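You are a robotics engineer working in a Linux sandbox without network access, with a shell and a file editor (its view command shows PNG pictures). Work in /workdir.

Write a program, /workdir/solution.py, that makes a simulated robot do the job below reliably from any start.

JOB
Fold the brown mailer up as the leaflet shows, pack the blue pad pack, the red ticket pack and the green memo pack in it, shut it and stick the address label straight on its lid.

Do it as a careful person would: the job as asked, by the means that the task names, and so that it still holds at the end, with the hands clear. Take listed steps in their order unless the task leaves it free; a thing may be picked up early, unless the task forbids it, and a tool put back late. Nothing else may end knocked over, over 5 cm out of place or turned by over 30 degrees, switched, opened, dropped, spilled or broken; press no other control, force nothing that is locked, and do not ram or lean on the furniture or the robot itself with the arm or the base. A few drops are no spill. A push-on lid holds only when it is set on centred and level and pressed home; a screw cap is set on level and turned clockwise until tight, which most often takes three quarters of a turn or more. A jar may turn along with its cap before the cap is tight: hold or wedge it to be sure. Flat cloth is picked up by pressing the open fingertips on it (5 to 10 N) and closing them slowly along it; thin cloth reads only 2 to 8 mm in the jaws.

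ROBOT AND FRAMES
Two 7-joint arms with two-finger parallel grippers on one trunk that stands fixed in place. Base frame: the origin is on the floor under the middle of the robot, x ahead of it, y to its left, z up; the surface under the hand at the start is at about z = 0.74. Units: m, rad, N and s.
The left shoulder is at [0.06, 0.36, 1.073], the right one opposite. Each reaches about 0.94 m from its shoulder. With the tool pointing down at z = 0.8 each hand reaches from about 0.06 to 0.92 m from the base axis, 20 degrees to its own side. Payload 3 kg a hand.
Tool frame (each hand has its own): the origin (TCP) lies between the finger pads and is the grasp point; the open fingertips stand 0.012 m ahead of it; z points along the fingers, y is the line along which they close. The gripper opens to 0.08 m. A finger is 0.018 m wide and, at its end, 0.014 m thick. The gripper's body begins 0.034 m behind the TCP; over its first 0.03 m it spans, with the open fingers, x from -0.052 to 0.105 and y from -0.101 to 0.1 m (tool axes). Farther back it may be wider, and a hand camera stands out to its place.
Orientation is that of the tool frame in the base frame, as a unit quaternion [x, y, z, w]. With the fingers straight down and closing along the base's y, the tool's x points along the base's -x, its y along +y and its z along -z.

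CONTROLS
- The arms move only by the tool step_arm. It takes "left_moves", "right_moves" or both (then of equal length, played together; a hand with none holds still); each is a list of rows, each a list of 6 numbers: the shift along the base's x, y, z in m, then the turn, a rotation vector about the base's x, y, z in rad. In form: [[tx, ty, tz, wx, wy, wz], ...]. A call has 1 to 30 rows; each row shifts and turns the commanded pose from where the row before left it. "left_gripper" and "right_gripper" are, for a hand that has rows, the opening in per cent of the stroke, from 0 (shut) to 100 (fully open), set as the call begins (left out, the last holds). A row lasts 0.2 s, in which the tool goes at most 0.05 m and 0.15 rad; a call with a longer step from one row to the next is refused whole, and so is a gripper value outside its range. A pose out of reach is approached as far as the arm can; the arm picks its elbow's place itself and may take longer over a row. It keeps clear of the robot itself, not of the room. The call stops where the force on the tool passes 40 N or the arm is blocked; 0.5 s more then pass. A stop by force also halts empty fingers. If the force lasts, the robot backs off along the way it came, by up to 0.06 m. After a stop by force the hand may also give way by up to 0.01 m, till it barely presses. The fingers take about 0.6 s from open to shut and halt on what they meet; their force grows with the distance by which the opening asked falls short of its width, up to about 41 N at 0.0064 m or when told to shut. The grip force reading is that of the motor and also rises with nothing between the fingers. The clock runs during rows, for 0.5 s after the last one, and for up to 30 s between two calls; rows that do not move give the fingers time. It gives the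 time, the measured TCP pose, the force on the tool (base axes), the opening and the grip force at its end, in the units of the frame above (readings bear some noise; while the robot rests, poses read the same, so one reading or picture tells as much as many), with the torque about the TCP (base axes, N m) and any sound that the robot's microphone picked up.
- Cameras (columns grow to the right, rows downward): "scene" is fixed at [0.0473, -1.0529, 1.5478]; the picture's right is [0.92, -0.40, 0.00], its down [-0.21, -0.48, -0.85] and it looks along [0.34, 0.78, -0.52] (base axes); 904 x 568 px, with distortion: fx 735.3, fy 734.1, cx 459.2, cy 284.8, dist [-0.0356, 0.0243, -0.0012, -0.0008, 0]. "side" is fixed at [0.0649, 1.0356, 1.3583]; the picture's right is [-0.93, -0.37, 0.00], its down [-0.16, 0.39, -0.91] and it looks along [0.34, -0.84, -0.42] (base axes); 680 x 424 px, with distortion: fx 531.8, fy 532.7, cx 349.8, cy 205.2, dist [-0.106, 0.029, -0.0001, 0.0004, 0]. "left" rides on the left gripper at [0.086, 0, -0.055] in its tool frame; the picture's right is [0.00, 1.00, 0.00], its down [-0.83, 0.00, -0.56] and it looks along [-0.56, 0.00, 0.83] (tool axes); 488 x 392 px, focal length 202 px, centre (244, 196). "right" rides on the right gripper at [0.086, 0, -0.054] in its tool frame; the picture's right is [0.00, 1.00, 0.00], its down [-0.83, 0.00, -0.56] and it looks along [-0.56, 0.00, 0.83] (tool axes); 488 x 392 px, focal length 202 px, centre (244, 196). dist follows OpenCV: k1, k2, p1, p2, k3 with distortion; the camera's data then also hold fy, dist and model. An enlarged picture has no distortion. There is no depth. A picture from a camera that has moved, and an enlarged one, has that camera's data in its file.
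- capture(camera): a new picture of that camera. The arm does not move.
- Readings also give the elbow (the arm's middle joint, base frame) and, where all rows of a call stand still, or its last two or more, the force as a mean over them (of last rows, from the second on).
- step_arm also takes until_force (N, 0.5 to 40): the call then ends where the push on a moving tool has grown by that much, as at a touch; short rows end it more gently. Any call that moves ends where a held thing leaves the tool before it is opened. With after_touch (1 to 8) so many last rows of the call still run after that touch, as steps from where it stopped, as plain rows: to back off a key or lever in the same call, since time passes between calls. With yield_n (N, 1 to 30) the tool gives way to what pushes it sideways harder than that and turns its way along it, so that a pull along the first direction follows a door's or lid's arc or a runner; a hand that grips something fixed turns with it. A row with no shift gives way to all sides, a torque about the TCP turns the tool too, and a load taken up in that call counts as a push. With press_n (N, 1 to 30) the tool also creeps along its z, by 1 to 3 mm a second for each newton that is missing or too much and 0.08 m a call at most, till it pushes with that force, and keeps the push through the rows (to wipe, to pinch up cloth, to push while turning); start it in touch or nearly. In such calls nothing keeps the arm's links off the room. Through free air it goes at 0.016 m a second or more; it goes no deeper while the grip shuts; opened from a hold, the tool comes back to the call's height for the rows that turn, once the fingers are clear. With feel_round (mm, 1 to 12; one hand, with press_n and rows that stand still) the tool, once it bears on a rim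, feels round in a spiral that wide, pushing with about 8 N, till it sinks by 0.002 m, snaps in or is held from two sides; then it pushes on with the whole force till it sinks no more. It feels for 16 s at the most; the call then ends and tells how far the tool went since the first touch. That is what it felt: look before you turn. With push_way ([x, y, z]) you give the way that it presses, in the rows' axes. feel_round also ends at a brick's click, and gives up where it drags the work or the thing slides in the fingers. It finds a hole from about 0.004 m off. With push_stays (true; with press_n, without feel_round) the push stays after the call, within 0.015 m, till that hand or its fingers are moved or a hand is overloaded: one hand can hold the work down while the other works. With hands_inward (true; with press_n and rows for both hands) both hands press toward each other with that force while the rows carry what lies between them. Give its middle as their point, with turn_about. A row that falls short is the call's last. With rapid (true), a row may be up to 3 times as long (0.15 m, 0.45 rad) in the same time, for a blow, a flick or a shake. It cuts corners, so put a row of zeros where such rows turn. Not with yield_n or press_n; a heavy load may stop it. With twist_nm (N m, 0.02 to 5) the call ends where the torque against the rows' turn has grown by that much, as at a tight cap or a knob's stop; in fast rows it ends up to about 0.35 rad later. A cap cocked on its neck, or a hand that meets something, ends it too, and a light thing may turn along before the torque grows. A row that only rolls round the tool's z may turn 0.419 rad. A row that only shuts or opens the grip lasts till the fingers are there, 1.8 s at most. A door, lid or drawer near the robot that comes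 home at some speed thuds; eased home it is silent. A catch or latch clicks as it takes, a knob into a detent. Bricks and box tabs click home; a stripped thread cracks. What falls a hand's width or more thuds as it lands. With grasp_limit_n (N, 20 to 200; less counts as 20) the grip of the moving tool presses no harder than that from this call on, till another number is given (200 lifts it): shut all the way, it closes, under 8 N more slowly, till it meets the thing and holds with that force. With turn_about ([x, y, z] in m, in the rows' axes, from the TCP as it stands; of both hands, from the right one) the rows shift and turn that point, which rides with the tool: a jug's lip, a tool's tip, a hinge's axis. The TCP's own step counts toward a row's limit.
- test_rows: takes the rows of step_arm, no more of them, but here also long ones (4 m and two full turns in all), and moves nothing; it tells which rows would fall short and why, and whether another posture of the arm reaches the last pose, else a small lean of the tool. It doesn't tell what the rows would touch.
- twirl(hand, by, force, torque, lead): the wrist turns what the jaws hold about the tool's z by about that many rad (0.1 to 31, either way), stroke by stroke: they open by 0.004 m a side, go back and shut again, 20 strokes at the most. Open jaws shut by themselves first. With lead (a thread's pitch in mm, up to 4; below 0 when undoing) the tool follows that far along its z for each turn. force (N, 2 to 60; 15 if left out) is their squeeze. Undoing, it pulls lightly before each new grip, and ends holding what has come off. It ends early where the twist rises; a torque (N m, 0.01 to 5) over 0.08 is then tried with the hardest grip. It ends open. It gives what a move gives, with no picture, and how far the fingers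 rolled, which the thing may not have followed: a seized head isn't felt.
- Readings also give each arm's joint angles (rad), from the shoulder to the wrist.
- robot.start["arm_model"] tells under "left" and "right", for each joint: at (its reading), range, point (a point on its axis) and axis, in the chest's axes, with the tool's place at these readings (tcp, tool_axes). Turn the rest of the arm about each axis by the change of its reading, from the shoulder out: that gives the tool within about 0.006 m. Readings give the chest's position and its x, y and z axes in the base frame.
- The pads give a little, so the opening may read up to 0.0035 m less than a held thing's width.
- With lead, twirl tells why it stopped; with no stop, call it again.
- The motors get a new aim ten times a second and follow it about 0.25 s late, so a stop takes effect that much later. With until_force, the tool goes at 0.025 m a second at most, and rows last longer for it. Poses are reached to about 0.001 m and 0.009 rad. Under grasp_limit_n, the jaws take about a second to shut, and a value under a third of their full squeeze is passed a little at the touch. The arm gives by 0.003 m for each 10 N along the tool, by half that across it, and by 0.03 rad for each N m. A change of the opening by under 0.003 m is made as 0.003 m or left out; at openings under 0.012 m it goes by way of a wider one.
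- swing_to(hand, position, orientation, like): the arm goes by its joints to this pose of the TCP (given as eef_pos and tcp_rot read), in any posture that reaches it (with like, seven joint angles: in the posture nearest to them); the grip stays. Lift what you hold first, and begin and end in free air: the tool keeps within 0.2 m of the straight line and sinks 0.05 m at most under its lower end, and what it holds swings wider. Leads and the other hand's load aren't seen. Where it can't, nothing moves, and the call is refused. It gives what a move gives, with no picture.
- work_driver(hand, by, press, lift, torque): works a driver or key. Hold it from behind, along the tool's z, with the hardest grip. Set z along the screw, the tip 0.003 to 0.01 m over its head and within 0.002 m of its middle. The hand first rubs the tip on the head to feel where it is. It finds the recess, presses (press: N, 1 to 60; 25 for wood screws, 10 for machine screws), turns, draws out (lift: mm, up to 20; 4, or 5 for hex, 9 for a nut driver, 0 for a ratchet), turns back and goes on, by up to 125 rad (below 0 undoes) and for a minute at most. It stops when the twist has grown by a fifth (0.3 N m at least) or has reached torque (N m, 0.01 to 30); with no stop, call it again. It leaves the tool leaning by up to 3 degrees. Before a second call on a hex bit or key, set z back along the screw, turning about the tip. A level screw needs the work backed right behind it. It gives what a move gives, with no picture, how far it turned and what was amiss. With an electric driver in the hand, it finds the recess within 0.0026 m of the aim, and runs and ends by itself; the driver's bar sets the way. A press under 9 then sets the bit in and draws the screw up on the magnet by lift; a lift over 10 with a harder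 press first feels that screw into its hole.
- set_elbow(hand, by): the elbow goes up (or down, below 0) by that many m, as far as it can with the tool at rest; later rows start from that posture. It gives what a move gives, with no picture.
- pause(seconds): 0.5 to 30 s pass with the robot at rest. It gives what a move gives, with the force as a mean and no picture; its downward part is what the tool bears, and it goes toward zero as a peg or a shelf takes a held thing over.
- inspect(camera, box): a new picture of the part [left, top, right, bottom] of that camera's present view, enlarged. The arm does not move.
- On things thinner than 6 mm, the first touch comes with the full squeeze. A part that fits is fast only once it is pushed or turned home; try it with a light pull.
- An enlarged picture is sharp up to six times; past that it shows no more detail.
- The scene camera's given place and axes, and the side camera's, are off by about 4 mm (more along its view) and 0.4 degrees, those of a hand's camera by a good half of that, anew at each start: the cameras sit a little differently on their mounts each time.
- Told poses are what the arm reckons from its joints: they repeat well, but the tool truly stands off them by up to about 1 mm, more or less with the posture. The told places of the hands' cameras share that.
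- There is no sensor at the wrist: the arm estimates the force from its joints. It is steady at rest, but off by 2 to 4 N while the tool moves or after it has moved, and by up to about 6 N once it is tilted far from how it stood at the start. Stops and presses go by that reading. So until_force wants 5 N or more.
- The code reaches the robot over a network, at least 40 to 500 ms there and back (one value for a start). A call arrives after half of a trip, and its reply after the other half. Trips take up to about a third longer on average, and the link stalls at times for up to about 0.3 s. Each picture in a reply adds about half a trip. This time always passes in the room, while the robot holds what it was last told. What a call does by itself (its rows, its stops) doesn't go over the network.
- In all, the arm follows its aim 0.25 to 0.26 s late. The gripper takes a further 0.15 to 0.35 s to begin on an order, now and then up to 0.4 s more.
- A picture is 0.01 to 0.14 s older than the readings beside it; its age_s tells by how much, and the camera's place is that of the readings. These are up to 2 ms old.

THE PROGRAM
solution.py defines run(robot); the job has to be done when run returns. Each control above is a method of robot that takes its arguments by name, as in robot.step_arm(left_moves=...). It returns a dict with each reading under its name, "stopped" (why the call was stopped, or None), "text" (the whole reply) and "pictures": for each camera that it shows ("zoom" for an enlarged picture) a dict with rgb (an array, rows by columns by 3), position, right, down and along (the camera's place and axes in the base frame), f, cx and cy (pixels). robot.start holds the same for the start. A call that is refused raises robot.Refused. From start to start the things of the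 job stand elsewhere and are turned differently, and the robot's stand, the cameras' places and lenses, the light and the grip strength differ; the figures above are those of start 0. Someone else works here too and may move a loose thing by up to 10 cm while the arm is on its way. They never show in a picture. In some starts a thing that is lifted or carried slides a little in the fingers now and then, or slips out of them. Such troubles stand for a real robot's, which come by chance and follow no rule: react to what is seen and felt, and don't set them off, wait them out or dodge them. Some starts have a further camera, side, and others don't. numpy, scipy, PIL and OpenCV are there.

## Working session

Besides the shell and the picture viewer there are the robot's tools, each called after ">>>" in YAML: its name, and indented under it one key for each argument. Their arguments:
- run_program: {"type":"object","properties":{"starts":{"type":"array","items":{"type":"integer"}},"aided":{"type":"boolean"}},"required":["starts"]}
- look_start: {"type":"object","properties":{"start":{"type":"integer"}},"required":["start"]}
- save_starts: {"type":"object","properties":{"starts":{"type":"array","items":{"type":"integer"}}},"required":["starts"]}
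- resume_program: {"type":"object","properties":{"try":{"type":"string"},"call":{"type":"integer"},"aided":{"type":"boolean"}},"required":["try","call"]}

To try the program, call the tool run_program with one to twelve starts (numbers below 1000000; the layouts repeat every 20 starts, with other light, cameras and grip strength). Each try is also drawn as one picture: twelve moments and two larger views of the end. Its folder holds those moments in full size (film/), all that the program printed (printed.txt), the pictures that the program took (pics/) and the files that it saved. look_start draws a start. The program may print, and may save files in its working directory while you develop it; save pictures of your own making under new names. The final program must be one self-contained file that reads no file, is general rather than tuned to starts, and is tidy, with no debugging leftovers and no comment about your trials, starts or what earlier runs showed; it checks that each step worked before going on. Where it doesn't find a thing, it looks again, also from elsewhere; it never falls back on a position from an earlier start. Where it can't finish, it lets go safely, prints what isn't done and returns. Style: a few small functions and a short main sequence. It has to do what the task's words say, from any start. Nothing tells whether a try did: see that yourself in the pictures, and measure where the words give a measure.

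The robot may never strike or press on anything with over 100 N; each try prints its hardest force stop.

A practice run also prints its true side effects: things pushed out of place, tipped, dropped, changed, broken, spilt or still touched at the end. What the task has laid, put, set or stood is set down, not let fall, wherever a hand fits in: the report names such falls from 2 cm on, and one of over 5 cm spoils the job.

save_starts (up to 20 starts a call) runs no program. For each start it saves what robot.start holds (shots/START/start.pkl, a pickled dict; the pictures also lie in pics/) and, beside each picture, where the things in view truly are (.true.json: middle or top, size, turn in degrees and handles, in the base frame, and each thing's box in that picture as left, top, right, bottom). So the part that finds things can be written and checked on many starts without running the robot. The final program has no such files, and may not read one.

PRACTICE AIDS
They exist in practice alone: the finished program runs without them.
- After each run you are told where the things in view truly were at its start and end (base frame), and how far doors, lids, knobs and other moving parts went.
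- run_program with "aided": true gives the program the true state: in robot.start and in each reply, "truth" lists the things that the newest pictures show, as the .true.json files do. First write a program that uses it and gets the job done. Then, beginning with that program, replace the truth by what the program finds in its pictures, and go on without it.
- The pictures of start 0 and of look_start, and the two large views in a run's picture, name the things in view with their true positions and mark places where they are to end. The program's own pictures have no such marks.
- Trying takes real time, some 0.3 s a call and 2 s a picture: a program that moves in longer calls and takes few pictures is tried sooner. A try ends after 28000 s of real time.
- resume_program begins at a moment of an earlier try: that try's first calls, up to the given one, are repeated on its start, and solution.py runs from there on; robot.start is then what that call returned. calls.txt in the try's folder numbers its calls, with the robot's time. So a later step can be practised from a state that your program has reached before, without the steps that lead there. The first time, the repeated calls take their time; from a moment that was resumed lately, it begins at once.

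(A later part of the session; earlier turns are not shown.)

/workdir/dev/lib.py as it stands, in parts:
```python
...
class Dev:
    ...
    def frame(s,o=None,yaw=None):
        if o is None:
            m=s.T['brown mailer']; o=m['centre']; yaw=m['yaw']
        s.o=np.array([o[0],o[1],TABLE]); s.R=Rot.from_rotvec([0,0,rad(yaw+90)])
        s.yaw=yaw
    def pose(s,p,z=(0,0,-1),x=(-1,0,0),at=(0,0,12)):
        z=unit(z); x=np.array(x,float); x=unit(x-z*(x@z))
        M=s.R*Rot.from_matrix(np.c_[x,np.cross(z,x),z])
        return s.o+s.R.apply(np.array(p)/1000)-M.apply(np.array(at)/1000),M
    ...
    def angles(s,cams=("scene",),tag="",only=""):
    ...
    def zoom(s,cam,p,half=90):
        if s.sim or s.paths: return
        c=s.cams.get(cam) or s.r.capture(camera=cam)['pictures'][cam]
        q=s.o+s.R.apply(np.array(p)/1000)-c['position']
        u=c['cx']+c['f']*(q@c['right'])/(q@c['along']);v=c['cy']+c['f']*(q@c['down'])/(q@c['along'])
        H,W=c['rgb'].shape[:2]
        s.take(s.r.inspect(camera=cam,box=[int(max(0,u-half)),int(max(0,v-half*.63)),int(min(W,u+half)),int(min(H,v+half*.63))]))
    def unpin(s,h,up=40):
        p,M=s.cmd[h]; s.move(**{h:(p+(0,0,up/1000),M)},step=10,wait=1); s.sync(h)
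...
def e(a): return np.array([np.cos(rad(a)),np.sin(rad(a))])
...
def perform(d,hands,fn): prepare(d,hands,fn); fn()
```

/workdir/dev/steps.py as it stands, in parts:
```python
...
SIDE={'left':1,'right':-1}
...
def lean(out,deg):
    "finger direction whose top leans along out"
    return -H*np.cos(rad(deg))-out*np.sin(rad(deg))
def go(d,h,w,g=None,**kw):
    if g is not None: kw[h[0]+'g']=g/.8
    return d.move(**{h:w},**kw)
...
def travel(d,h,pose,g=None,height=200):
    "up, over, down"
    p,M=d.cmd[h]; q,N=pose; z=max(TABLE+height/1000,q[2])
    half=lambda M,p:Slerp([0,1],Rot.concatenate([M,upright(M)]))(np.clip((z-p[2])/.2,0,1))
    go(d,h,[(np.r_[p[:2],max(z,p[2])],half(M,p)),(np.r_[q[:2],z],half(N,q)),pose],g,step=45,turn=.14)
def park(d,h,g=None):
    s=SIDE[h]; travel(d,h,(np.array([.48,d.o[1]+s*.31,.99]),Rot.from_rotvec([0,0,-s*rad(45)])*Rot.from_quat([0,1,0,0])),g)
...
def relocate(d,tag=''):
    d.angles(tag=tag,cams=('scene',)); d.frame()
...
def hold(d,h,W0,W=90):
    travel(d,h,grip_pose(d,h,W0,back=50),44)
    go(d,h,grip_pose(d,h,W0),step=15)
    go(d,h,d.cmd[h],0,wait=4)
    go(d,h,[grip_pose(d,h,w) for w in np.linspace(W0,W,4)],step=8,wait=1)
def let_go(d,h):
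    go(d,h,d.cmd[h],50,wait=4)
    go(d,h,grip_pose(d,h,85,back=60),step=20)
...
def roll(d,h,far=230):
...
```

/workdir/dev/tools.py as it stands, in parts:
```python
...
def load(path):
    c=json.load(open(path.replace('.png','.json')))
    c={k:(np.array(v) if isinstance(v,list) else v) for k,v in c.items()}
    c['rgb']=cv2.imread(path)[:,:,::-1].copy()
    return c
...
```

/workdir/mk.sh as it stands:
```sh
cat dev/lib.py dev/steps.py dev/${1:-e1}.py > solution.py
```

>>> resume_program:
  try: "039_start18"
  call: 101
  aided: true

```text
start 18: the program crashed; ended at 439 s after 106 calls; force stops 0; side effects: mailer front is still touched; mailer flap is still touched; mailer lid is still touched; mailer left dust is still touched; mailer left inner is still touched; picture: runs/040_start18/film.png
truly, at the start (base frame, m): brown mailer middle [0.395, -0.028, 0.741], turned -95.0 degrees; blue pad pack middle [0.601, 0.227, 0.748], turned -161.0 degrees; brown mailer inside top [0.399, -0.029, 0.743], turned -95.0 degrees; red ticket pack middle [0.578, 0.139, 0.748], turned 178.0 degrees; green memo pack middle [0.365, 0.236, 0.748], turned -151.0 degrees; address label middle [0.562, -0.269, 0.816], turned -122.0 degrees; label feeder middle [0.606, -0.298, 0.777], turned -122.0 degrees; brown mailer right lid wing middle [0.558, -0.14, 0.741], turned to 0.0 degrees (shut 90.0, open 0.0); brown mailer right back ear middle [0.472, -0.138, 0.741], turned to 0.0 degrees (shut 90.0, open 0.0); brown mailer tuck flap middle [0.648, -0.049, 0.741], turned to -0.0 degrees (shut 90.0, open 0.0); brown mailer lid middle [0.567, -0.043, 0.741], turned to -0.0 degrees (shut 90.0, open 0.0); brown mailer left inner wall middle [0.411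, 0.167, 0.741], turned to -0.0 degrees (shut 90.0, open 0.0); brown mailer back wall middle [0.482, -0.036, 0.741], turned to -0.0 degrees (shut 90.0, open 0.0); brown mailer left wall top middle [0.408, 0.129, 0.741], turned to -0.0 degrees (shut 90.0, open 0.0); brown mailer right wall top middle [0.382, -0.186, 0.741], turned to -0.0 degrees (shut 90.0, open 0.0); brown mailer right outer wall middle [0.385, -0.147, 0.741], turned to -0.0 degrees (shut 90.0, open 0.0)
truly, at the end (base frame, m): brown mailer middle [0.445, 0.049, 0.743], turned -92.0 degrees; blue pad pack middle [0.601, 0.227, 0.748], turned -161.0 degrees; brown mailer inside top [0.449, 0.049, 0.744], turned -92.0 degrees; red ticket pack middle [0.58, 0.125, 0.748], turned 176.0 degrees; green memo pack middle [0.362, 0.241, 0.748], turned -156.0 degrees; address label middle [0.565, -0.267, 0.815], turned -124.0 degrees; brown mailer left front ear middle [0.418, 0.13, 0.776], turned to 89.4 degrees (shut 90.0, open 0.0); brown mailer tuck flap middle [0.482, 0.048, 0.944], turned to 12.3 degrees (shut 90.0, open 0.0); brown mailer left wall top middle [0.446, 0.129, 0.814], turned to 82.2 degrees (shut 90.0, open 0.0); brown mailer left inner wall middle [0.447, 0.125, 0.78], turned to 97.1 degrees (shut 90.0, open 0.0); brown mailer left outer wall middle [0.447, 0.132, 0.778], turned to 89.6 degrees (shut 90.0, open 0.0); brown mailer front wall middle [0.393, 0.05, 0.777], turned to 90.4 degrees (shut 90.0, open 0.0); brown mailer left back ear middle [0.476, 0.128, 0.777], turned to 89.4 degrees (shut 90.0, open 0.0); brown mailer lid middle [0.494, 0.048, 0.864], turned to 4.5 degrees (shut 90.0, open 0.0); brown mailer right lid wing middle [0.492, -0.051, 0.863], turned to -1.4 degrees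 (shut 90.0, open 0.0); brown mailer left lid wing middle [0.497, 0.146, 0.863], turned to -0.9 degrees (shut 90.0, open 0.0)
truly, parts that move: brown mailer right lid wing turns from 90 (shut) to 0 (open) degrees: 0 at the start, -12.2 to 0.1 on the way, -1.4 at the end; brown mailer right back ear turns from 90 (shut) to 0 (open) degrees: 0 at the start, -18.7 to 168.8 on the way, 99.3 at the end; brown mailer tuck flap turns from 90 (shut) to 0 (open) degrees: -0 at the start, -0 to 20.7 on the way, 12.3 at the end; brown mailer lid turns from 90 (shut) to 0 (open) degrees: -0 at the start, -1.7 to 11.8 on the way, 4.5 at the end; brown mailer left inner wall turns from 90 (shut) to 0 (open) degrees: -0 at the start, -0 to 115.4 on the way, 97.1 at the end; brown mailer back wall turns from 90 (shut) to 0 (open) degrees: -0 at the start, -0 to 144.6 on the way, 88.9 at the end; brown mailer left wall top turns from 90 (shut) to 0 (open) degrees: -0 at the start, -0 to 91 on the way, 82.2 at the end; brown mailer right wall top turns from 90 (shut) to 0 (open) degrees: -0 at the start, -0.4 to 0.2 on the way, 0.2 at the end
ip[ 9.3 80.3 28.9] err[ 2.2  0.3 -1.1] 0.5d F[-6.6  7.7 29.5] w9.5
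      heard: click
 down @1,-0,2,0d t0 back=84 front=90 lbe=90 lfe=90 linner=98 louter=90 ltop=82 rbe=-7 | 
 up @-0,1,2,0d t0 front=90 lbe=90 lfe=90 linner=98 louter=90 ltop=82 tuck=7 | 
 left side @-0,1,1,0d t0 lfe=90 linner=98 louter=90 ltop=82 rbe=-7 tuck=7 | 
  plan left 0..2443333321344143233 5 [0.71 0.47 0.37]
 held @-2,-1,2,0d t1 back=89 front=90 lbe=90 lfe=90 linner=98 louter=90 ltop=82 | 
 pitched @-1,-1,2,0d t21 back=89 front=90 lbe=89 lfe=89 linner=98 louter=90 ltop=82 | 
  plan right 77764445554442...134.7 stay [1.69 1.37 0.64]
 behind @1,-0,3,2d t21 front=89 lbe=90 lfe=90 linner=98 louter=90 ltop=82 rbe=-7 rwing=-12 | 
 be 30 @-3,-2,1,-1d t21 front=90 lbe=89 lfe=89 linner=97 louter=90 ltop=82 rbe=22 | 
 be 90 @-2,-0,2,0d t21 front=90 lfe=89 linner=97 louter=90 ltop=82 rbe=91 | 
 be 153 @0,-0,3,0d t21 front=90 lfe=90 linner=97 louter=90 ltop=82 rbe=169 | 
 be off @-1,-1,2,0d t21 front=90 lbe=89 lfe=89 linner=97 louter=90 ltop=82 rbe=100 | 
  plan right ..66667813677777777777 stay [1.28 1.15 0.7 ]
  plan right 990..................3 stay [1.65 0.29 0.92]
  SHORT  ['right hand out of reach, approached as far as the arm can: row 12 (row 12: the arm would meet the other arm; short by 0.004 m and 0.0 rad)']
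Traceback (most recent call last):
  File "solution.py", line 353, in run
    side(d,'right',(-10,90,5),85)
    ~~~~^^^^^^^^^^^^^^^^^^^^^^^^^
  File "solution.py", line 349, in side
    perform(d,h,lid); perform(d,h,wall); off(); relocate(d,h+' side')
    ~~~~~~~^^^^^^^^^
  File "solution.py", line 161, in perform
    def perform(d,hands,fn): prepare(d,hands,fn); fn()
                                                  ~~^^
  File "solution.py", line 343, in lid
    def lid(): nudge(d,h,100); park(d,h)
               ~~~~~^^^^^^^^^
  File "solution.py", line 325, in nudge
    go(d,h,[F(b) for b in (65,75,85,to)],step=15,wait=2); d.angles(tag='nudged',only='back lid')
    ~~^^^^^^^^^^^^^^^^^^^^^^^^^^^^^^^^^^^^^^^^^^^^^^^^^^
  File "solution.py", line 170, in go
    return d.move(**{h:w},**kw)
           ~~~~~~^^^^^^^^^^^^^^
  File "solution.py", line 64, in move
    if s.strict: raise RuntimeError('short')
                 ^^^^^^^^^^^^^^^^^^^^^^^^^^^
RuntimeError: short
```

```bash
cd /workdir && cat runs/040_start18/printed.txt | cut -c1-170 | head -40; tail -12 runs/040_start18/calls.txt
```

```text
  plan right 4543000000.........0.4 1 [0.47 1.21 0.63]
 held @0,0,2,0d t0 back=83 front=90 rbe=-7 | 
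 pitched @-1,1,2,0d t20 back=78 front=90 rbe=-7 | 
  plan left ..65543014566777755547 14 [1.11 0.7  1.45]
 behind @-0,0,2,-1d t19 back=76 front=90 lbe=-7 rbe=-7 | 
 be 30 @-4,2,-0,1d t20 front=91 lbe=13 louter=3 rbe=-7 | 
 be 90 @-2,1,1,1d t20 front=91 lbe=95 rbe=-7 | 
 be 153 @-1,0,1,0d t19 back=69 front=91 lbe=154 | 
 be off @-1,1,1,0d t19 front=91 lbe=90 rbe=-7 | 
  plan left 1677777788788764265428 stay [1.12 0.75 1.42]
  plan left .123344556667778811106 15 [1.6  1.18 0.77]
 nudged @-2,2,2,1d t1 back=86 lid=12 | 
 nudge off @-0,1,2,0d t0 back=85 | 
  plan left ...0122334455566666306 stay [1.58 0.89 0.57]
 leaned @-0,-0,2,0d t0 back=84 front=90 lbe=92 lfe=90 linner=67 louter=90 ltop=91 | 
[342.9] x: L tip[ 8.9 81.  31.8] err[1.9 1.  1.8] 0.2d F[-2.1  3.1  3. ] w9.2
 upright @1,-0,2,0d t0 back=83 front=90 lbe=90 lfe=90 linner=115 louter=90 ltop=64 rbe=-7 | 
[348.1] down: L tip[ 9.3 80.3 28.9] err[ 2.2  0.3 -1.1] 0.5d F[-6.6  7.7 29.5] w9.5
      heard: click
 down @1,-0,2,0d t0 back=84 front=90 lbe=90 lfe=90 linner=98 louter=90 ltop=82 rbe=-7 | 
 up @-0,1,2,0d t0 front=90 lbe=90 lfe=90 linner=98 louter=90 ltop=82 tuck=7 | 
 left side @-0,1,1,0d t0 lfe=90 linner=98 louter=90 ltop=82 rbe=-7 tuck=7 | 
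  plan left 0..2443333321344143233 5 [0.71 0.47 0.37]
 held @-2,-1,2,0d t1 back=89 front=90 lbe=90 lfe=90 linner=98 louter=90 ltop=82 | 
 pitched @-1,-1,2,0d t21 back=89 front=90 lbe=89 lfe=89 linner=98 louter=90 ltop=82 | 
  plan right 77764445554442...134.7 stay [1.69 1.37 0.64]
 behind @1,-0,3,2d t21 front=89 lbe=90 lfe=90 linner=98 louter=90 ltop=82 rbe=-7 rwing=-12 | 
 be 30 @-3,-2,1,-1d t21 front=90 lbe=89 lfe=89 linner=97 louter=90 ltop=82 rbe=22 | 
 be 90 @-2,-0,2,0d t21 front=90 lfe=89 linner=97 louter=90 ltop=82 rbe=91 | 
 be 153 @0,-0,3,0d t21 front=90 lfe=90 linner=97 louter=90 ltop=82 rbe=169 | 
 be off @-1,-1,2,0d t21 front=90 lbe=89 lfe=89 linner=97 louter=90 ltop=82 rbe=100 | 
  plan right ..66667813677777777777 stay [1.28 1.15 0.7 ]
  plan right 990..................3 stay [1.65 0.29 0.92]
  SHORT  ['right hand out of reach, approached as far as the arm can: row 12 (row 12: the arm would meet the other arm; short by 0.004 m and 0.0 rad)']
Traceback (most recent call last):
  File "solution.py", line 353, in run
196 405.6 s capture
197 408.4 s step_arm
198 410.1 s step_arm
199 413.1 s step_arm
200 416.6 s step_arm
201 419.5 s step_arm
202 421.2 s step_arm
203 427.2 s step_arm
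204 429.5 s step_arm
205 432.4 s step_arm
206 435.7 s step_arm
207 438.8 s step_arm
```

View /workdir/runs/040_start18/film.png

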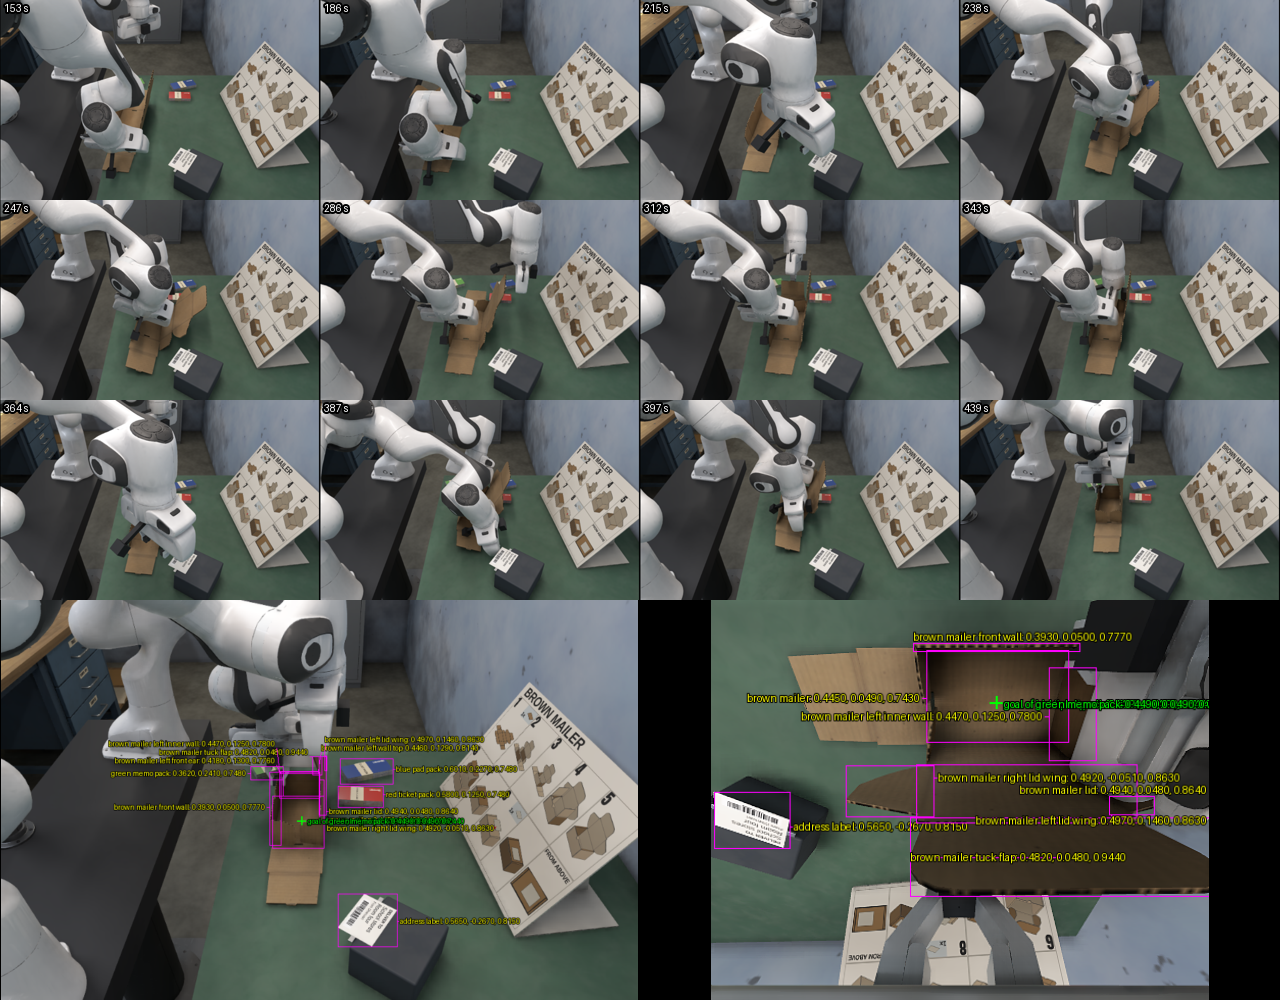

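```bash
cd /workdir && cat > dev/e1.py <<'E'
SIM=dict(angles={'front wall':81,'back wall':85},edge=-100)
def run(robot):
    d=Dev(robot); d.frame(); d.quiet='fe raised lowered side yawed top roll w28 w22 w19 slid'.split()
    perform(d,'right',lambda:(roll(d,'right',85),park(d,'right')))
    let_go(d,'left'); park(d,'left'); relocate(d,'done')
    d.zoom('scene',(0,0,80),130); d.zoom('side',(0,0,80),100)
E
sh mk.sh e1
```

```text
(no output)
```

>>> resume_program:
  try: "040_start18"
  call: 205
  aided: true

```text
start 18: the program crashed; ended at 471 s after 19 calls; force stops 0; side effects: mailer front is still touched; mailer lid is still touched; mailer right side is still touched; mailer right inner is still touched; picture: runs/041_start18/film.png
truly, at the start (base frame, m): brown mailer middle [0.395, -0.028, 0.741], turned -95.0 degrees; blue pad pack middle [0.601, 0.227, 0.748], turned -161.0 degrees; brown mailer inside top [0.399, -0.029, 0.743], turned -95.0 degrees; red ticket pack middle [0.578, 0.139, 0.748], turned 178.0 degrees; green memo pack middle [0.365, 0.236, 0.748], turned -151.0 degrees; address label middle [0.562, -0.269, 0.816], turned -122.0 degrees; label feeder middle [0.606, -0.298, 0.777], turned -122.0 degrees; brown mailer right lid wing middle [0.558, -0.14, 0.741], turned to 0.0 degrees (shut 90.0, open 0.0); brown mailer right back ear middle [0.472, -0.138, 0.741], turned to 0.0 degrees (shut 90.0, open 0.0); brown mailer tuck flap middle [0.648, -0.049, 0.741], turned to -0.0 degrees (shut 90.0, open 0.0); brown mailer lid middle [0.567, -0.043, 0.741], turned to -0.0 degrees (shut 90.0, open 0.0); brown mailer left inner wall middle [0.411, 0.167, 0.741], turned to -0.0 degrees (shut 90.0, open 0.0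); brown mailer back wall middle [0.482, -0.036, 0.741], turned to -0.0 degrees (shut 90.0, open 0.0); brown mailer left wall top middle [0.408, 0.129, 0.741], turned to -0.0 degrees (shut 90.0, open 0.0); brown mailer right wall top middle [0.382, -0.186, 0.741], turned to -0.0 degrees (shut 90.0, open 0.0); brown mailer right outer wall middle [0.385, -0.147, 0.741], turned to -0.0 degrees (shut 90.0, open 0.0)
truly, at the end (base frame, m): brown mailer middle [0.445, 0.049, 0.742], turned -91.0 degrees; blue pad pack middle [0.601, 0.227, 0.748], turned -161.0 degrees; brown mailer inside top [0.449, 0.049, 0.744], turned -91.0 degrees; red ticket pack middle [0.58, 0.125, 0.748], turned 176.0 degrees; green memo pack middle [0.362, 0.241, 0.748], turned -156.0 degrees; address label middle [0.565, -0.267, 0.815], turned -124.0 degrees; brown mailer right inner wall middle [0.445, -0.012, 0.781], turned to 54.8 degrees (shut 90.0, open 0.0); brown mailer right outer wall middle [0.445, -0.034, 0.778], turned to 90.3 degrees (shut 90.0, open 0.0); brown mailer right wall top middle [0.446, -0.03, 0.813], turned to 99.4 degrees (shut 90.0, open 0.0); brown mailer right back ear middle [0.476, -0.031, 0.777], turned to 90.0 degrees (shut 90.0, open 0.0); brown mailer right front ear middle [0.416, -0.03, 0.777], turned to 90.0 degrees (shut 90.0, open 0.0); brown mailer left front ear middle [0.417, 0.13, 0.777], turned to 89.4 degrees (shut 90.0, open 0.0); brown mailer left wall top middle [0.447, 0.129, 0.814], turned to 82.2 degrees (shut 90.0, open 0.0); brown mailer left inner wall middle [0.446, 0.126, 0.78], turned to 97.2 degrees (shut 90.0, open 0.0); brown mailer left outer wall middle [0.446, 0.133, 0.778], turned to 89.6 degrees (shut 90.0, open 0.0); brown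 mailer front wall middle [0.393, 0.05, 0.778], turned to 88.8 degrees (shut 90.0, open 0.0)
truly, parts that move: brown mailer right lid wing turns from 90 (shut) to 0 (open) degrees: 0 at the start, -12.2 to 0.1 on the way, -1.4 at the end; brown mailer right back ear turns from 90 (shut) to 0 (open) degrees: 0 at the start, -7 to 168.8 on the way, 90 at the end; brown mailer tuck flap turns from 90 (shut) to 0 (open) degrees: -0 at the start, -0 to 20.7 on the way, 6.9 at the end; brown mailer lid turns from 90 (shut) to 0 (open) degrees: -0 at the start, -1.7 to 11.8 on the way, -1 at the end; brown mailer left inner wall turns from 90 (shut) to 0 (open) degrees: -0 at the start, -0 to 115.4 on the way, 97.2 at the end; brown mailer back wall turns from 90 (shut) to 0 (open) degrees: -0 at the start, -0 to 88.9 on the way, 88.9 at the end; brown mailer left wall top turns from 90 (shut) to 0 (open) degrees: -0 at the start, -0 to 91 on the way, 82.2 at the end; brown mailer right wall top turns from 90 (shut) to 0 (open) degrees: -0 at the start, -0.3 to 99.4 on the way, 99.4 at the end
  plan right 7....................8 stay [1.3  0.8  0.79]
  SHORT  ['right hand out of reach, approached as far as the arm can: row 2 (row 2: the arm would meet the other arm; short by 0.004 m and 0.052 rad)']
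Traceback (most recent call last):
  File "solution.py", line 340, in run
    perform(d,'right',lambda:(roll(d,'right',85),park(d,'right')))
    ~~~~~~~^^^^^^^^^^^^^^^^^^^^^^^^^^^^^^^^^^^^^^^^^^^^^^^^^^^^^^^
  File "solution.py", line 161, in perform
    def perform(d,hands,fn): prepare(d,hands,fn); fn()
                                                  ~~^^
  File "solution.py", line 340, in <lambda>
    perform(d,'right',lambda:(roll(d,'right',85),park(d,'right')))
                              ~~~~^^^^^^^^^^^^^^
  File "solution.py", line 264, in roll
    go(d,h,S(-13,34,50),step=6,wait=1); d.angles(tag='leaned')
    ~~^^^^^^^^^^^^^^^^^^^^^^^^^^^^^^^^
  File "solution.py", line 170, in go
    return d.move(**{h:w},**kw)
           ~~~~~~^^^^^^^^^^^^^^
  File "solution.py", line 64, in move
    if s.strict: raise RuntimeError('short')
                 ^^^^^^^^^^^^^^^^^^^^^^^^^^^
RuntimeError: short
```

```bash
cd /workdir && tail -5 runs/041_start18/calls.txt && cat dev/kin.py && cat dev/dry.py
```

```text
220 464.8 s step_arm
221 466.5 s step_arm
222 467.8 s step_arm
223 469.7 s step_arm
224 471.3 s step_arm
"""Kinematic dry-run robot: min-norm IK as in the real controller; logs joint margins and arm gaps."""
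import numpy as np, pickle, sys
from scipy.spatial.transform import Rotation as Rot
MODEL=pickle.load(open('/workdir/shots/0/start.pkl','rb'))['arm_model']; CH=np.array([0,0,1.0731])
I3=np.eye(3)
class Arm:
    def __init__(s,h):
        m=MODEL[h]; s.q0=np.array(m['at']); s.q=s.q0.copy(); s.lim=np.array(m['range']); s.P=np.array(m['point'])+CH
        s.A=np.array(m['axis']); s.A/=np.linalg.norm(s.A,axis=1)[:,None]; s.tcp=np.array(m['tcp'])+CH; s.M=np.array(m['tool_axes']).T
        s.K=np.array([[[0,-a[2],a[1]],[a[2],0,-a[0]],[-a[1],a[0],0]] for a in s.A]); s.K2=s.K@s.K
    def fk(s,q):
        t=(q-s.q0)[:,None,None]; Rs=I3+np.sin(t)*s.K+(1-np.cos(t))*s.K2
        R=I3; t=np.zeros(3); P=np.empty((7,3)); A=np.empty((7,3))
        for i in range(7):
            P[i]=R@s.P[i]+t; A[i]=R@s.A[i]; R=R@Rs[i]; t=P[i]-R@s.P[i]
        return R@s.tcp+t,R@s.M,P,A
    def ik(s,p,M,n=8,like=None):
        q=s.q.copy()
        for k in range(n):
            x,R,P,A=s.fk(q); D=M@R.T; w=np.array([D[2,1]-D[1,2],D[0,2]-D[2,0],D[1,0]-D[0,1]])/2; e=np.r_[p-x,w*.2]
            if np.abs(e).max()<1e-4 and like is None: break
            J=np.r_[np.cross(A,x-P).T,A.T*.2]
            for t in range(3):
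                Ji=J.T@np.linalg.inv(J@J.T+1e-5*np.eye(6)); dq=Ji@e
                if like is not None: dq+=(np.eye(7)-Ji@J)@(like-q)*.4
                dq*=min(1,.3/(np.abs(dq).max()+1e-9))
                bad=((q+dq<s.lim[:,0])|(q+dq>s.lim[:,1]))&(np.abs(J).sum(0)>0)
                if not bad.any(): break
                J[:,bad]=0
            q=np.clip(q+dq,*s.lim.T)
        s.q=q; return np.abs(e).max()
    def goto(s,p,M):
        x,R,_,_=s.fk(s.q); w=Rot.from_matrix(M@R.T).as_rotvec(); n=int(max(np.linalg.norm(p-x)/.02,np.linalg.norm(w)/.07))+1
        for k in range(1,n+1): e=s.ik(x+(p-x)*k/n,Rot.from_rotvec(w*k/n).as_matrix()@R)
        return e
    def parts(s):
        x,R,P,A=s.fk(s.q); L=np.linspace; T=lambda *v:x+R@np.array(v)/1000
        return {'upper':(L(P[1],P[3],6),.06),'fore':(L(P[3],P[4],9),.055),'l6':(L(P[4],T(0,0,-207),4),.05),'l7':(L(T(0,0,-225),T(0,0,-125),5),.045),
                'body':(np.r_[L(T(0,-78,-57),T(0,78,-57),8),L(T(0,-78,-78),T(0,78,-78),8)],.024),'box':(L(T(-32,-6,-63),T(-32,6,-63),2),.022),'cam':(T(92,0,-64)[None],.017)}
def gaps(a,b):
    A,B=a.parts(),b.parts()
    return {(i,j):1000*(np.linalg.norm(p[:,None]-q,axis=2).min()-r-t) for i,(p,r) in A.items() for j,(q,t) in B.items()}
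class Refused(Exception): pass
class Dry:
    Refused=Refused
    def __init__(s,x,y,yaw):
        s.box=(x,y,yaw); s.arm={h:Arm(h) for h in ('left','right')}; s.cmd={h:list(a.fk(a.q)[:2]) for h,a in s.arm.items()}; s.w={h:.08 for h in s.arm}
        s.t=0; s.reset(); s.start=s.reply()
    def reset(s): s.err=0; s.margin=(9,''); s.gap=(999,''); s.plate=999
    def reply(s):
        r={'time_s':s.t,'stopped':None,'text':'','pictures':{},'truth':[{'name':'brown mailer','centre':[s.box[0],s.box[1],.7415],'yaw':s.box[2]-90,'tilt':0}]}
        for h,a in s.arm.items():
            r[h+'_eef_pos']=s.cmd[h][0].copy(); r[h+'_tcp_rot']=Rot.from_matrix(s.cmd[h][1]).as_quat(); r[h+'_force']=np.zeros(3); r[h+'_gripper_width']=s.w[h]
            r[h+'_joint angles']=a.q.copy(); r[h+'_elbow']=a.fk(a.q)[2][3]
        return r
    def capture(s,camera): return {'truth':s.reply()['truth']}
    def pause(s,seconds): return s.reply()
    def check(s):
        g=gaps(*s.arm.values()); k=min(g,key=lambda k:g[k]+25*({'body','box','cam'}>=set(k))); s.gap=min(s.gap,(g[k]+25*({'body','box','cam'}>=set(k)),'-'.join(k)))
    def step_arm(s,left_moves=None,right_moves=None,**kw):
        M={h:m for h,m in (('left',left_moves),('right',right_moves)) if m is not None}; n=len(next(iter(M.values()))); moved=0
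        for k in range(n):
            for h,m in M.items():
                if not any(m[k]): continue
                c=s.cmd[h]; c[0]=c[0]+m[k][:3]; c[1]=Rot.from_rotvec(m[k][3:]).as_matrix()@c[1]; a=s.arm[h]
                s.err=max(s.err,a.ik(*c)); d=np.minimum(a.q-a.lim[:,0],a.lim[:,1]-a.q); s.margin=min(s.margin,(d.min(),h[0]+str(d.argmin()+1)))
                moved+=np.linalg.norm(m[k][:3])+.3*np.linalg.norm(m[k][3:])
            if moved>.04: s.check(); moved=0
        s.check(); s.t+=.2*n+.7
        return s.reply()
    def swing_to(s,hand,position,orientation,like=None):
        a=s.arm[hand]; c=s.cmd[hand]=[np.array(position),Rot.from_quat(orientation).as_matrix()]
        a.q=np.array(like,float); a.goto(*c); a.ik(*c,n=15,like=np.array(like)); s.err=max(s.err,a.ik(*c)); s.t+=6
        return s.reply()
import sys,numpy as np
sys.path.insert(0,'/workdir/dev'); from kin import Dry
G={}; exec(open('dev/lib.py').read()+open('dev/steps.py').read()+open(sys.argv[1]).read(),G)
D=G['Dev']
def angles(s,tag='',**k):
    if s.paths: return
    r=s.r; r.box=(s.o[0],s.o[1],s.yaw+90); s.take(r.capture('scene'))
    if r.err>.002 or r.margin[0]<.15 or r.gap[0]<40: print(f'   {tag}: err {r.err*1000:.0f} margin {r.margin[0]:.2f} {r.margin[1]} gap {r.gap[0]:.0f} {r.gap[1]}')
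    r.reset()
D.angles=angles; D.zoom=D.show=lambda *a,**k:0
for b in eval(sys.argv[2]): print('==',b); G['run'](Dry(*b))
```

```bash
cd /workdir && cat > dev/e1.py <<'E'
def run(robot):
    d=Dev(robot); d.frame((.445,.049),-91.3); h='right'; s=-1; out=s*V
    let_go(d,'left'); park(d,'left'); d.angles(tag='let go')
    def S(al,w,hc): return d.pose(7*U+85*out+hc*H,lean(out,al),-U,(0,s*w/2,-6 if al<0 else 12))
    go(d,h,S(-13,34,50),step=6,wait=1); d.angles(tag='leaned')
    for w in (28,22,19):
        go(d,h,S(-13,w,50),w if w>19 else 0,step=2,wait=3); d.angles(tag=f'w{w}')
    go(d,h,S(0,10,30),step=6,wait=2,tag='x'); d.angles(tag='upright')
    go(d,h,d.cmd[h],wait=20,press_n=30,tag='down'); d.angles(tag='down')
    d.unpin(h,12); go(d,h,d.cmd[h],40,wait=5)
    go(d,h,d.pose((0,s*80,130))); park(d,h); relocate(d,'done')
    d.zoom('scene',(0,0,80),130); d.zoom('side',(0,0,80),100)
E
sh mk.sh e1
```

```text
(no output)
```

>>> resume_program:
  try: "041_start18"
  call: 223
  aided: true

```text
start 18: the program ran to its end; ended at 504 s after 26 calls; force stops 0; side effects: none; picture: runs/042_start18/film.png
truly, at the start (base frame, m): brown mailer middle [0.395, -0.028, 0.741], turned -95.0 degrees; blue pad pack middle [0.601, 0.227, 0.748], turned -161.0 degrees; brown mailer inside top [0.399, -0.029, 0.743], turned -95.0 degrees; red ticket pack middle [0.578, 0.139, 0.748], turned 178.0 degrees; green memo pack middle [0.365, 0.236, 0.748], turned -151.0 degrees; address label middle [0.562, -0.269, 0.816], turned -122.0 degrees; label feeder middle [0.606, -0.298, 0.777], turned -122.0 degrees; brown mailer right lid wing middle [0.558, -0.14, 0.741], turned to 0.0 degrees (shut 90.0, open 0.0); brown mailer right back ear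 middle [0.472, -0.138, 0.741], turned to 0.0 degrees (shut 90.0, open 0.0); brown mailer tuck flap middle [0.648, -0.049, 0.741], turned to -0.0 degrees (shut 90.0, open 0.0); brown mailer lid middle [0.567, -0.043, 0.741], turned to -0.0 degrees (shut 90.0, open 0.0); brown mailer left inner wall middle [0.411, 0.167, 0.741], turned to -0.0 degrees (shut 90.0, open 0.0); brown mailer back wall middle [0.482, -0.036, 0.741], turned to -0.0 degrees (shut 90.0, open 0.0); brown mailer left wall top middle [0.408, 0.129, 0.741], turned to -0.0 degrees (shut 90.0, open 0.0); brown mailer right wall top middle [0.382, -0.186, 0.741], turned to -0.0 degrees (shut 90.0, open 0.0); brown mailer right outer wall middle [0.385, -0.147, 0.741], turned to -0.0 degrees (shut 90.0, open 0.0)
truly, at the end (base frame, m): brown mailer middle [0.452, 0.048, 0.741], turned -90.0 degrees; blue pad pack middle [0.601, 0.227, 0.748], turned -161.0 degrees; red ticket pack middle [0.58, 0.125, 0.748], turned 176.0 degrees; green memo pack middle [0.362, 0.241, 0.748], turned -156.0 degrees; address label middle [0.565, -0.267, 0.815], turned -124.0 degrees; brown mailer right lid wing middle [0.506, -0.051, 0.862], turned to -1.4 degrees (shut 90.0, open 0.0); brown mailer left lid wing middle [0.508, 0.145, 0.862], turned to -0.9 degrees (shut 90.0, open 0.0); label feeder middle [0.609, -0.296, 0.777], turned -124.0 degrees; brown mailer right wall top middle [0.451, -0.033, 0.813], turned to 85.4 degrees (shut 90.0, open 0.0); brown mailer left wall top middle [0.452, 0.128, 0.813], turned to 82.2 degrees (shut 90.0, open 0.0); brown mailer right outer wall middle [0.451, -0.036, 0.777], turned to 89.6 degrees (shut 90.0, open 0.0); brown mailer tuck flap middle [0.506, 0.047, 0.944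], turned to 6.7 degrees (shut 90.0, open 0.0); brown mailer right back ear middle [0.48, -0.033, 0.776], turned to 89.5 degrees (shut 90.0, open 0.0); brown mailer left outer wall middle [0.452, 0.131, 0.777], turned to 89.6 degrees (shut 90.0, open 0.0); brown mailer right inner wall middle [0.451, -0.029, 0.778], turned to 94.0 degrees (shut 90.0, open 0.0); brown mailer left back ear middle [0.482, 0.128, 0.776], turned to 89.5 degrees (shut 90.0, open 0.0)
truly, parts that move: brown mailer right lid wing turns from 90 (shut) to 0 (open) degrees: 0 at the start, -2.1 to 0 on the way, -1.4 at the end; brown mailer right back ear turns from 90 (shut) to 0 (open) degrees: 0 at the start, 0 to 99.3 on the way, 89.5 at the end; brown mailer tuck flap turns from 90 (shut) to 0 (open) degrees: -0 at the start, -0 to 6.7 on the way, 6.7 at the end; brown mailer lid turns from 90 (shut) to 0 (open) degrees: -0 at the start, -1.7 to -0 on the way, -1.4 at the end; brown mailer left inner wall turns from 90 (shut) to 0 (open) degrees: -0 at the start, -0 to 97.2 on the way, 97.2 at the end; brown mailer back wall turns from 90 (shut) to 0 (open) degrees: -0 at the start, -0 to 89 on the way, 89 at the end; brown mailer left wall top turns from 90 (shut) to 0 (open) degrees: -0 at the start, -0 to 82.2 on the way, 82.2 at the end; brown mailer right wall top turns from 90 (shut) to 0 (open) degrees: -0 at the start, -0 to 99.3 on the way, 85.4 at the end
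 let go @2,0,2,0d t1 back=87 front=89 linner=97 rbe=90 rfe=90 rinner=48 router=90 rtop=99 | 
 leaned @6,0,1,0d t0 back=87 front=89 linner=97 rbe=90 rfe=90 rinner=60 router=90 rtop=99 | 
 w28 @6,-1,2,0d t0 back=88 front=89 linner=97 rbe=90 rfe=90 rinner=62 router=90 rtop=99 | 
 w22 @6,-2,1,-1d t0 back=88 front=89 linner=97 rbe=90 rfe=90 rinner=86 router=90 rtop=81 | 
 w19 @7,3,2,-1d t0 back=88 front=89 linner=97 rbe=90 rfe=90 rinner=109 router=90 rtop=71 | 
[489.5] x: R tip[  7.1 -80.5  30.4] err[ 0.1 -0.5  0.4] 0.4d F[-0.7 -1.   1.6] w9.2
 upright @5,0,2,0d t0 back=88 front=89 linner=97 rbe=90 rfe=90 rinner=110 router=90 rtop=70 | 
[494.7] down: R tip[  8.9 -79.7  28.3] err[ 1.8  0.4 -1.7] 0.5d F[-6.1 -5.1 31. ] w9.5
      heard: click
 down @7,0,2,0d t0 back=88 front=89 linner=97 rbe=90 rfe=90 rinner=96 router=90 rtop=84 | 
 done @7,-1,1,1d t0 lbe=90 louter=90 ltop=82 rbe=90 rinner=94 router=90 rtop=85 |
```

View /workdir/runs/042_start18/pics/295_zoom.png

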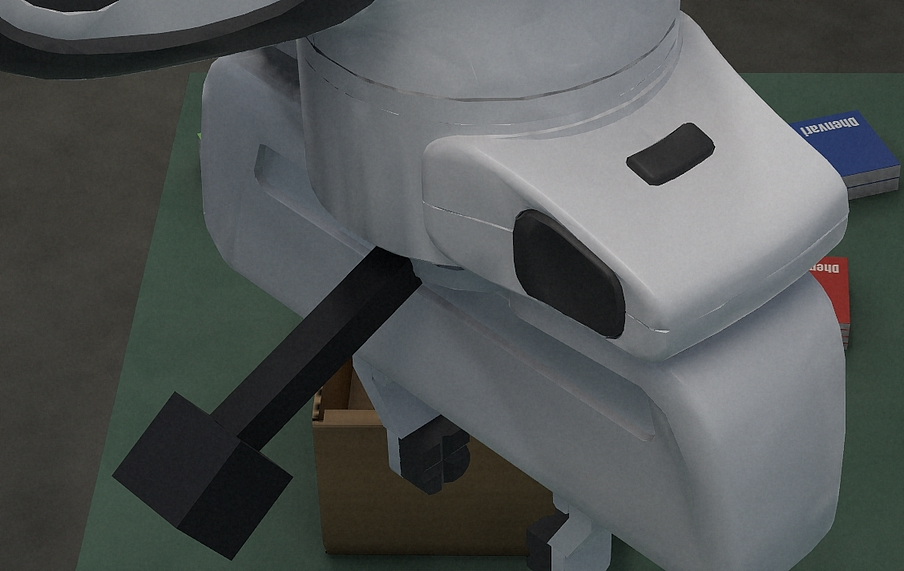

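```bash
cd /workdir && python -c "
import json,glob
for f in sorted(glob.glob('shots/18/pics/*.true.json'))[:1]:
    T=json.load(open(f))
    T=T if isinstance(T,list) else T.get('things',T)
    for t in T:
        if any(k in t['name'] for k in ('label','inside','lid','tuck','pack')) or t['name']=='brown mailer': print(t)
"; ls pics | head -30
```

```text
{'name': 'brown mailer', 'centre': [0.395, -0.028, 0.741], 'size': [0.166, 0.103, 0.003], 'yaw': -95.0, 'tilt': 0, 'foot_top_z': [0.74, 0.743], 'box': [0, 10, 88, 98]}
{'name': 'blue pad pack', 'centre': [0.601, 0.227, 0.748], 'size': [0.12, 0.052, 0.016], 'yaw': -161.0, 'tilt': 0, 'foot_top_z': [0.74, 0.756], 'box': [177, 145, 226, 204]}
{'name': 'brown mailer inside', 'top': [0.399, -0.029, 0.743], 'size': [0.122, 0.076], 'yaw': -95.0}
{'name': 'red ticket pack', 'centre': [0.578, 0.139, 0.748], 'size': [0.1, 0.05, 0.016], 'yaw': 178.0, 'tilt': 0, 'foot_top_z': [0.74, 0.756], 'box': [137, 140, 175, 190]}
{'name': 'green memo pack', 'centre': [0.365, 0.236, 0.748], 'size': [0.085, 0.055, 0.016], 'yaw': -151.0, 'tilt': 0, 'foot_top_z': [0.74, 0.756], 'box': [153, 0, 223, 71]}
{'name': 'address label', 'centre': [0.562, -0.269, 0.816], 'size': [0.08, 0.06, 0.0], 'yaw': -122.0, 'tilt': 0, 'foot_top_z': [0.815, 0.816]}
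{'name': 'label feeder', 'centre': [0.606, -0.298, 0.777], 'size': [0.12, 0.118, 0.075], 'yaw': -122.0, 'tilt': 0, 'foot_top_z': [0.74, 0.815]}
{'name': 'brown mailer right lid wing', 'centre': [0.558, -0.14, 0.741], 'handles': [[0.565, -0.169, 0.741]], 'moves': 'turns', 'axis': [-1.0, 0.08, 0.0], 'pivot': [0.56, -0.114, 0.741], 'now': 0.0, 'shut_open': [90.0, 0.0], 'box': [0, 134, 38, 177]}
{'name': 'brown mailer tuck flap', 'centre': [0.648, -0.049, 0.741], 'handles': [[0.673, -0.051, 0.741]], 'moves': 'turns', 'axis': [-0.08, -1.0, 0.0], 'pivot': [0.617, -0.047, 0.741], 'now': -0.0, 'shut_open': [90.0, 0.0], 'box': [43, 180, 115, 207]}
{'name': 'brown mailer lid', 'centre': [0.567, -0.043, 0.741], 'moves': 'turns', 'axis': [-0.08, -1.0, 0.0], 'pivot': [0.517, -0.038, 0.741], 'now': -0.0, 'shut_open': [90.0, 0.0], 'box': [14, 132, 111, 185]}
a.png
sim.png
```

```bash
cd /workdir
cat >> dev/steps.py <<'E'
def lid_point(b,a,n=0,t=None,s=0):
    "point a along the lid (leaning back by b), n off its inner face; or s along the tuck (leaning back by t)"
    c=np.array([52.6,72.4])+a*e(90-b)
    c=c+(n*e(180-b) if t is None else s*e(90-t)+n*e(180-t))
    return c[0]*U+c[1]*H
def lid_back(d,h):
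    s=SIDE[h]
    def F(b,t,r=46): return d.pose(lid_point(b,99.9,0,t,r)+s*25*V,lean(U,t),s*V)
    travel(d,h,F(2,0,80),60,height=270)
    go(d,h,F(2,0),step=15); go(d,h,d.cmd[h],0,wait=4,tag='pinched')
    for bs in ((10,20,30,40),(50,60,70),(80,90),(97,104)):
        go(d,h,[F(b,-b/10) for b in bs],step=12,wait=1,tag='x'); d.angles(tag=f'lid {bs[-1]}',cams=('scene',h),only='back lid tuck')
    go(d,h,[F(b,-b/10+2) for b in (95,85,75,65)],step=15,wait=1)
    go(d,h,d.cmd[h],60,wait=4)
    go(d,h,F(65,-4,110),step=20); d.angles(tag='lid off',cams=('scene',h),only='back lid tuck')
E
cat > dev/e1.py <<'E'
def run(robot):
    d=Dev(robot); d.frame((.452,.048),-90)
    perform(d,'left',lambda:hold(d,'left',89))
    perform(d,'right',lambda:(lid_back(d,'right'),park(d,'right')))
    d.angles(cams=('scene','side','left'))
E
sh mk.sh e1
```

```text
(no output)
```

>>> resume_program:
  try: "042_start18"
  call: 245
  aided: true

```text
start 18: the program crashed; ended at 517 s after 8 calls; force stops 0; side effects: mailer front is still touched; picture: runs/043_start18/film.png
truly, at the start (base frame, m): brown mailer middle [0.395, -0.028, 0.741], turned -95.0 degrees; blue pad pack middle [0.601, 0.227, 0.748], turned -161.0 degrees; brown mailer inside top [0.399, -0.029, 0.743], turned -95.0 degrees; red ticket pack middle [0.578, 0.139, 0.748], turned 178.0 degrees; green memo pack middle [0.365, 0.236, 0.748], turned -151.0 degrees; address label middle [0.562, -0.269, 0.816], turned -122.0 degrees; label feeder middle [0.606, -0.298, 0.777], turned -122.0 degrees; brown mailer right lid wing middle [0.558, -0.14, 0.741], turned to 0.0 degrees (shut 90.0, open 0.0); brown mailer right back ear middle [0.472, -0.138, 0.741], turned to 0.0 degrees (shut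 90.0, open 0.0); brown mailer tuck flap middle [0.648, -0.049, 0.741], turned to -0.0 degrees (shut 90.0, open 0.0); brown mailer lid middle [0.567, -0.043, 0.741], turned to -0.0 degrees (shut 90.0, open 0.0); brown mailer left inner wall middle [0.411, 0.167, 0.741], turned to -0.0 degrees (shut 90.0, open 0.0); brown mailer back wall middle [0.482, -0.036, 0.741], turned to -0.0 degrees (shut 90.0, open 0.0); brown mailer left wall top middle [0.408, 0.129, 0.741], turned to -0.0 degrees (shut 90.0, open 0.0); brown mailer right wall top middle [0.382, -0.186, 0.741], turned to -0.0 degrees (shut 90.0, open 0.0); brown mailer right outer wall middle [0.385, -0.147, 0.741], turned to -0.0 degrees (shut 90.0, open 0.0)
truly, at the end (base frame, m): brown mailer middle [0.451, 0.048, 0.742], turned -90.0 degrees; blue pad pack middle [0.601, 0.227, 0.748], turned -161.0 degrees; brown mailer inside top [0.455, 0.048, 0.743], turned -90.0 degrees; red ticket pack middle [0.58, 0.125, 0.748], turned 176.0 degrees; green memo pack middle [0.362, 0.241, 0.748], turned -156.0 degrees; address label middle [0.565, -0.267, 0.815], turned -124.0 degrees; brown mailer left front ear middle [0.423, 0.128, 0.776], turned to 89.5 degrees (shut 90.0, open 0.0); brown mailer left wall top middle [0.451, 0.128, 0.813], turned to 82.2 degrees (shut 90.0, open 0.0); brown mailer left inner wall middle [0.451, 0.124, 0.779], turned to 97.2 degrees (shut 90.0, open 0.0); brown mailer left outer wall middle [0.451, 0.132, 0.777], turned to 89.7 degrees (shut 90.0, open 0.0); brown mailer front wall middle [0.4, 0.048, 0.777], turned to 90.1 degrees (shut 90.0, open 0.0); brown mailer tuck flap middle [0.504, 0.048, 0.944], turned to 6.7 degrees (shut 90.0, open 0.0); brown mailer left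 back ear middle [0.48, 0.128, 0.776], turned to 89.5 degrees (shut 90.0, open 0.0); brown mailer back wall middle [0.503, 0.048, 0.777], turned to 89.3 degrees (shut 90.0, open 0.0); brown mailer left lid wing middle [0.506, 0.146, 0.862], turned to -0.9 degrees (shut 90.0, open 0.0); brown mailer lid middle [0.505, 0.048, 0.862], turned to -1.2 degrees (shut 90.0, open 0.0)
truly, parts that move: brown mailer right lid wing turns from 90 (shut) to 0 (open) degrees: 0 at the start, -1.4 to 0 on the way, -1.4 at the end; brown mailer right back ear turns from 90 (shut) to 0 (open) degrees: 0 at the start, 0 to 0 on the way, 0 at the end; brown mailer tuck flap turns from 90 (shut) to 0 (open) degrees: -0 at the start, -0 to 6.7 on the way, 6.7 at the end; brown mailer lid turns from 90 (shut) to 0 (open) degrees: -0 at the start, -1.7 to -0 on the way, -1.2 at the end; brown mailer left inner wall turns from 90 (shut) to 0 (open) degrees: -0 at the start, -0 to 97.2 on the way, 97.2 at the end; brown mailer back wall turns from 90 (shut) to 0 (open) degrees: -0 at the start, -0 to 89.3 on the way, 89.3 at the end; brown mailer left wall top turns from 90 (shut) to 0 (open) degrees: -0 at the start, -0 to 82.2 on the way, 82.2 at the end; brown mailer right wall top turns from 90 (shut) to 0 (open) degrees: -0 at the start, -0 to 99.3 on the way, 85.4 at the end
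  plan left 6642355555665555565355 stay [0.99 0.68 0.53]
  plan right ....003777666655544336 8 [1.62 1.15 0.69]
  SHORT  ['right hand out of reach, approached as far as the arm can: row 8 (row 8: the arm would meet the other arm; short by 0.004 m and 0.017 rad)']
Traceback (most recent call last):
  File "solution.py", line 355, in run
    perform(d,'right',lambda:(lid_back(d,'right'),park(d,'right')))
    ~~~~~~~^^^^^^^^^^^^^^^^^^^^^^^^^^^^^^^^^^^^^^^^^^^^^^^^^^^^^^^^
  File "solution.py", line 161, in perform
    def perform(d,hands,fn): prepare(d,hands,fn); fn()
                                                  ~~^^
  File "solution.py", line 355, in <lambda>
    perform(d,'right',lambda:(lid_back(d,'right'),park(d,'right')))
                              ~~~~~~~~^^^^^^^^^^^
  File "solution.py", line 345, in lid_back
    travel(d,h,F(2,0,80),60,height=270)
    ~~~~~~^^^^^^^^^^^^^^^^^^^^^^^^^^^^^
  File "solution.py", line 178, in travel
    go(d,h,[(np.r_[p[:2],max(z,p[2])],half(M,p)),(np.r_[q[:2],z],half(N,q)),pose],g,step=45,turn=.14)
    ~~^^^^^^^^^^^^^^^^^^^^^^^^^^^^^^^^^^^^^^^^^^^^^^^^^^^^^^^^^^^^^^^^^^^^^^^^^^^^^^^^^^^^^^^^^^^^^^^
  File "solution.py", line 170, in go
    return d.move(**{h:w},**kw)
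           ~~~~~~^^^^^^^^^^^^^^
  File "solution.py", line 64, in move
    if s.strict: raise RuntimeError('short')
                 ^^^^^^^^^^^^^^^^^^^^^^^^^^^
RuntimeError: short
```

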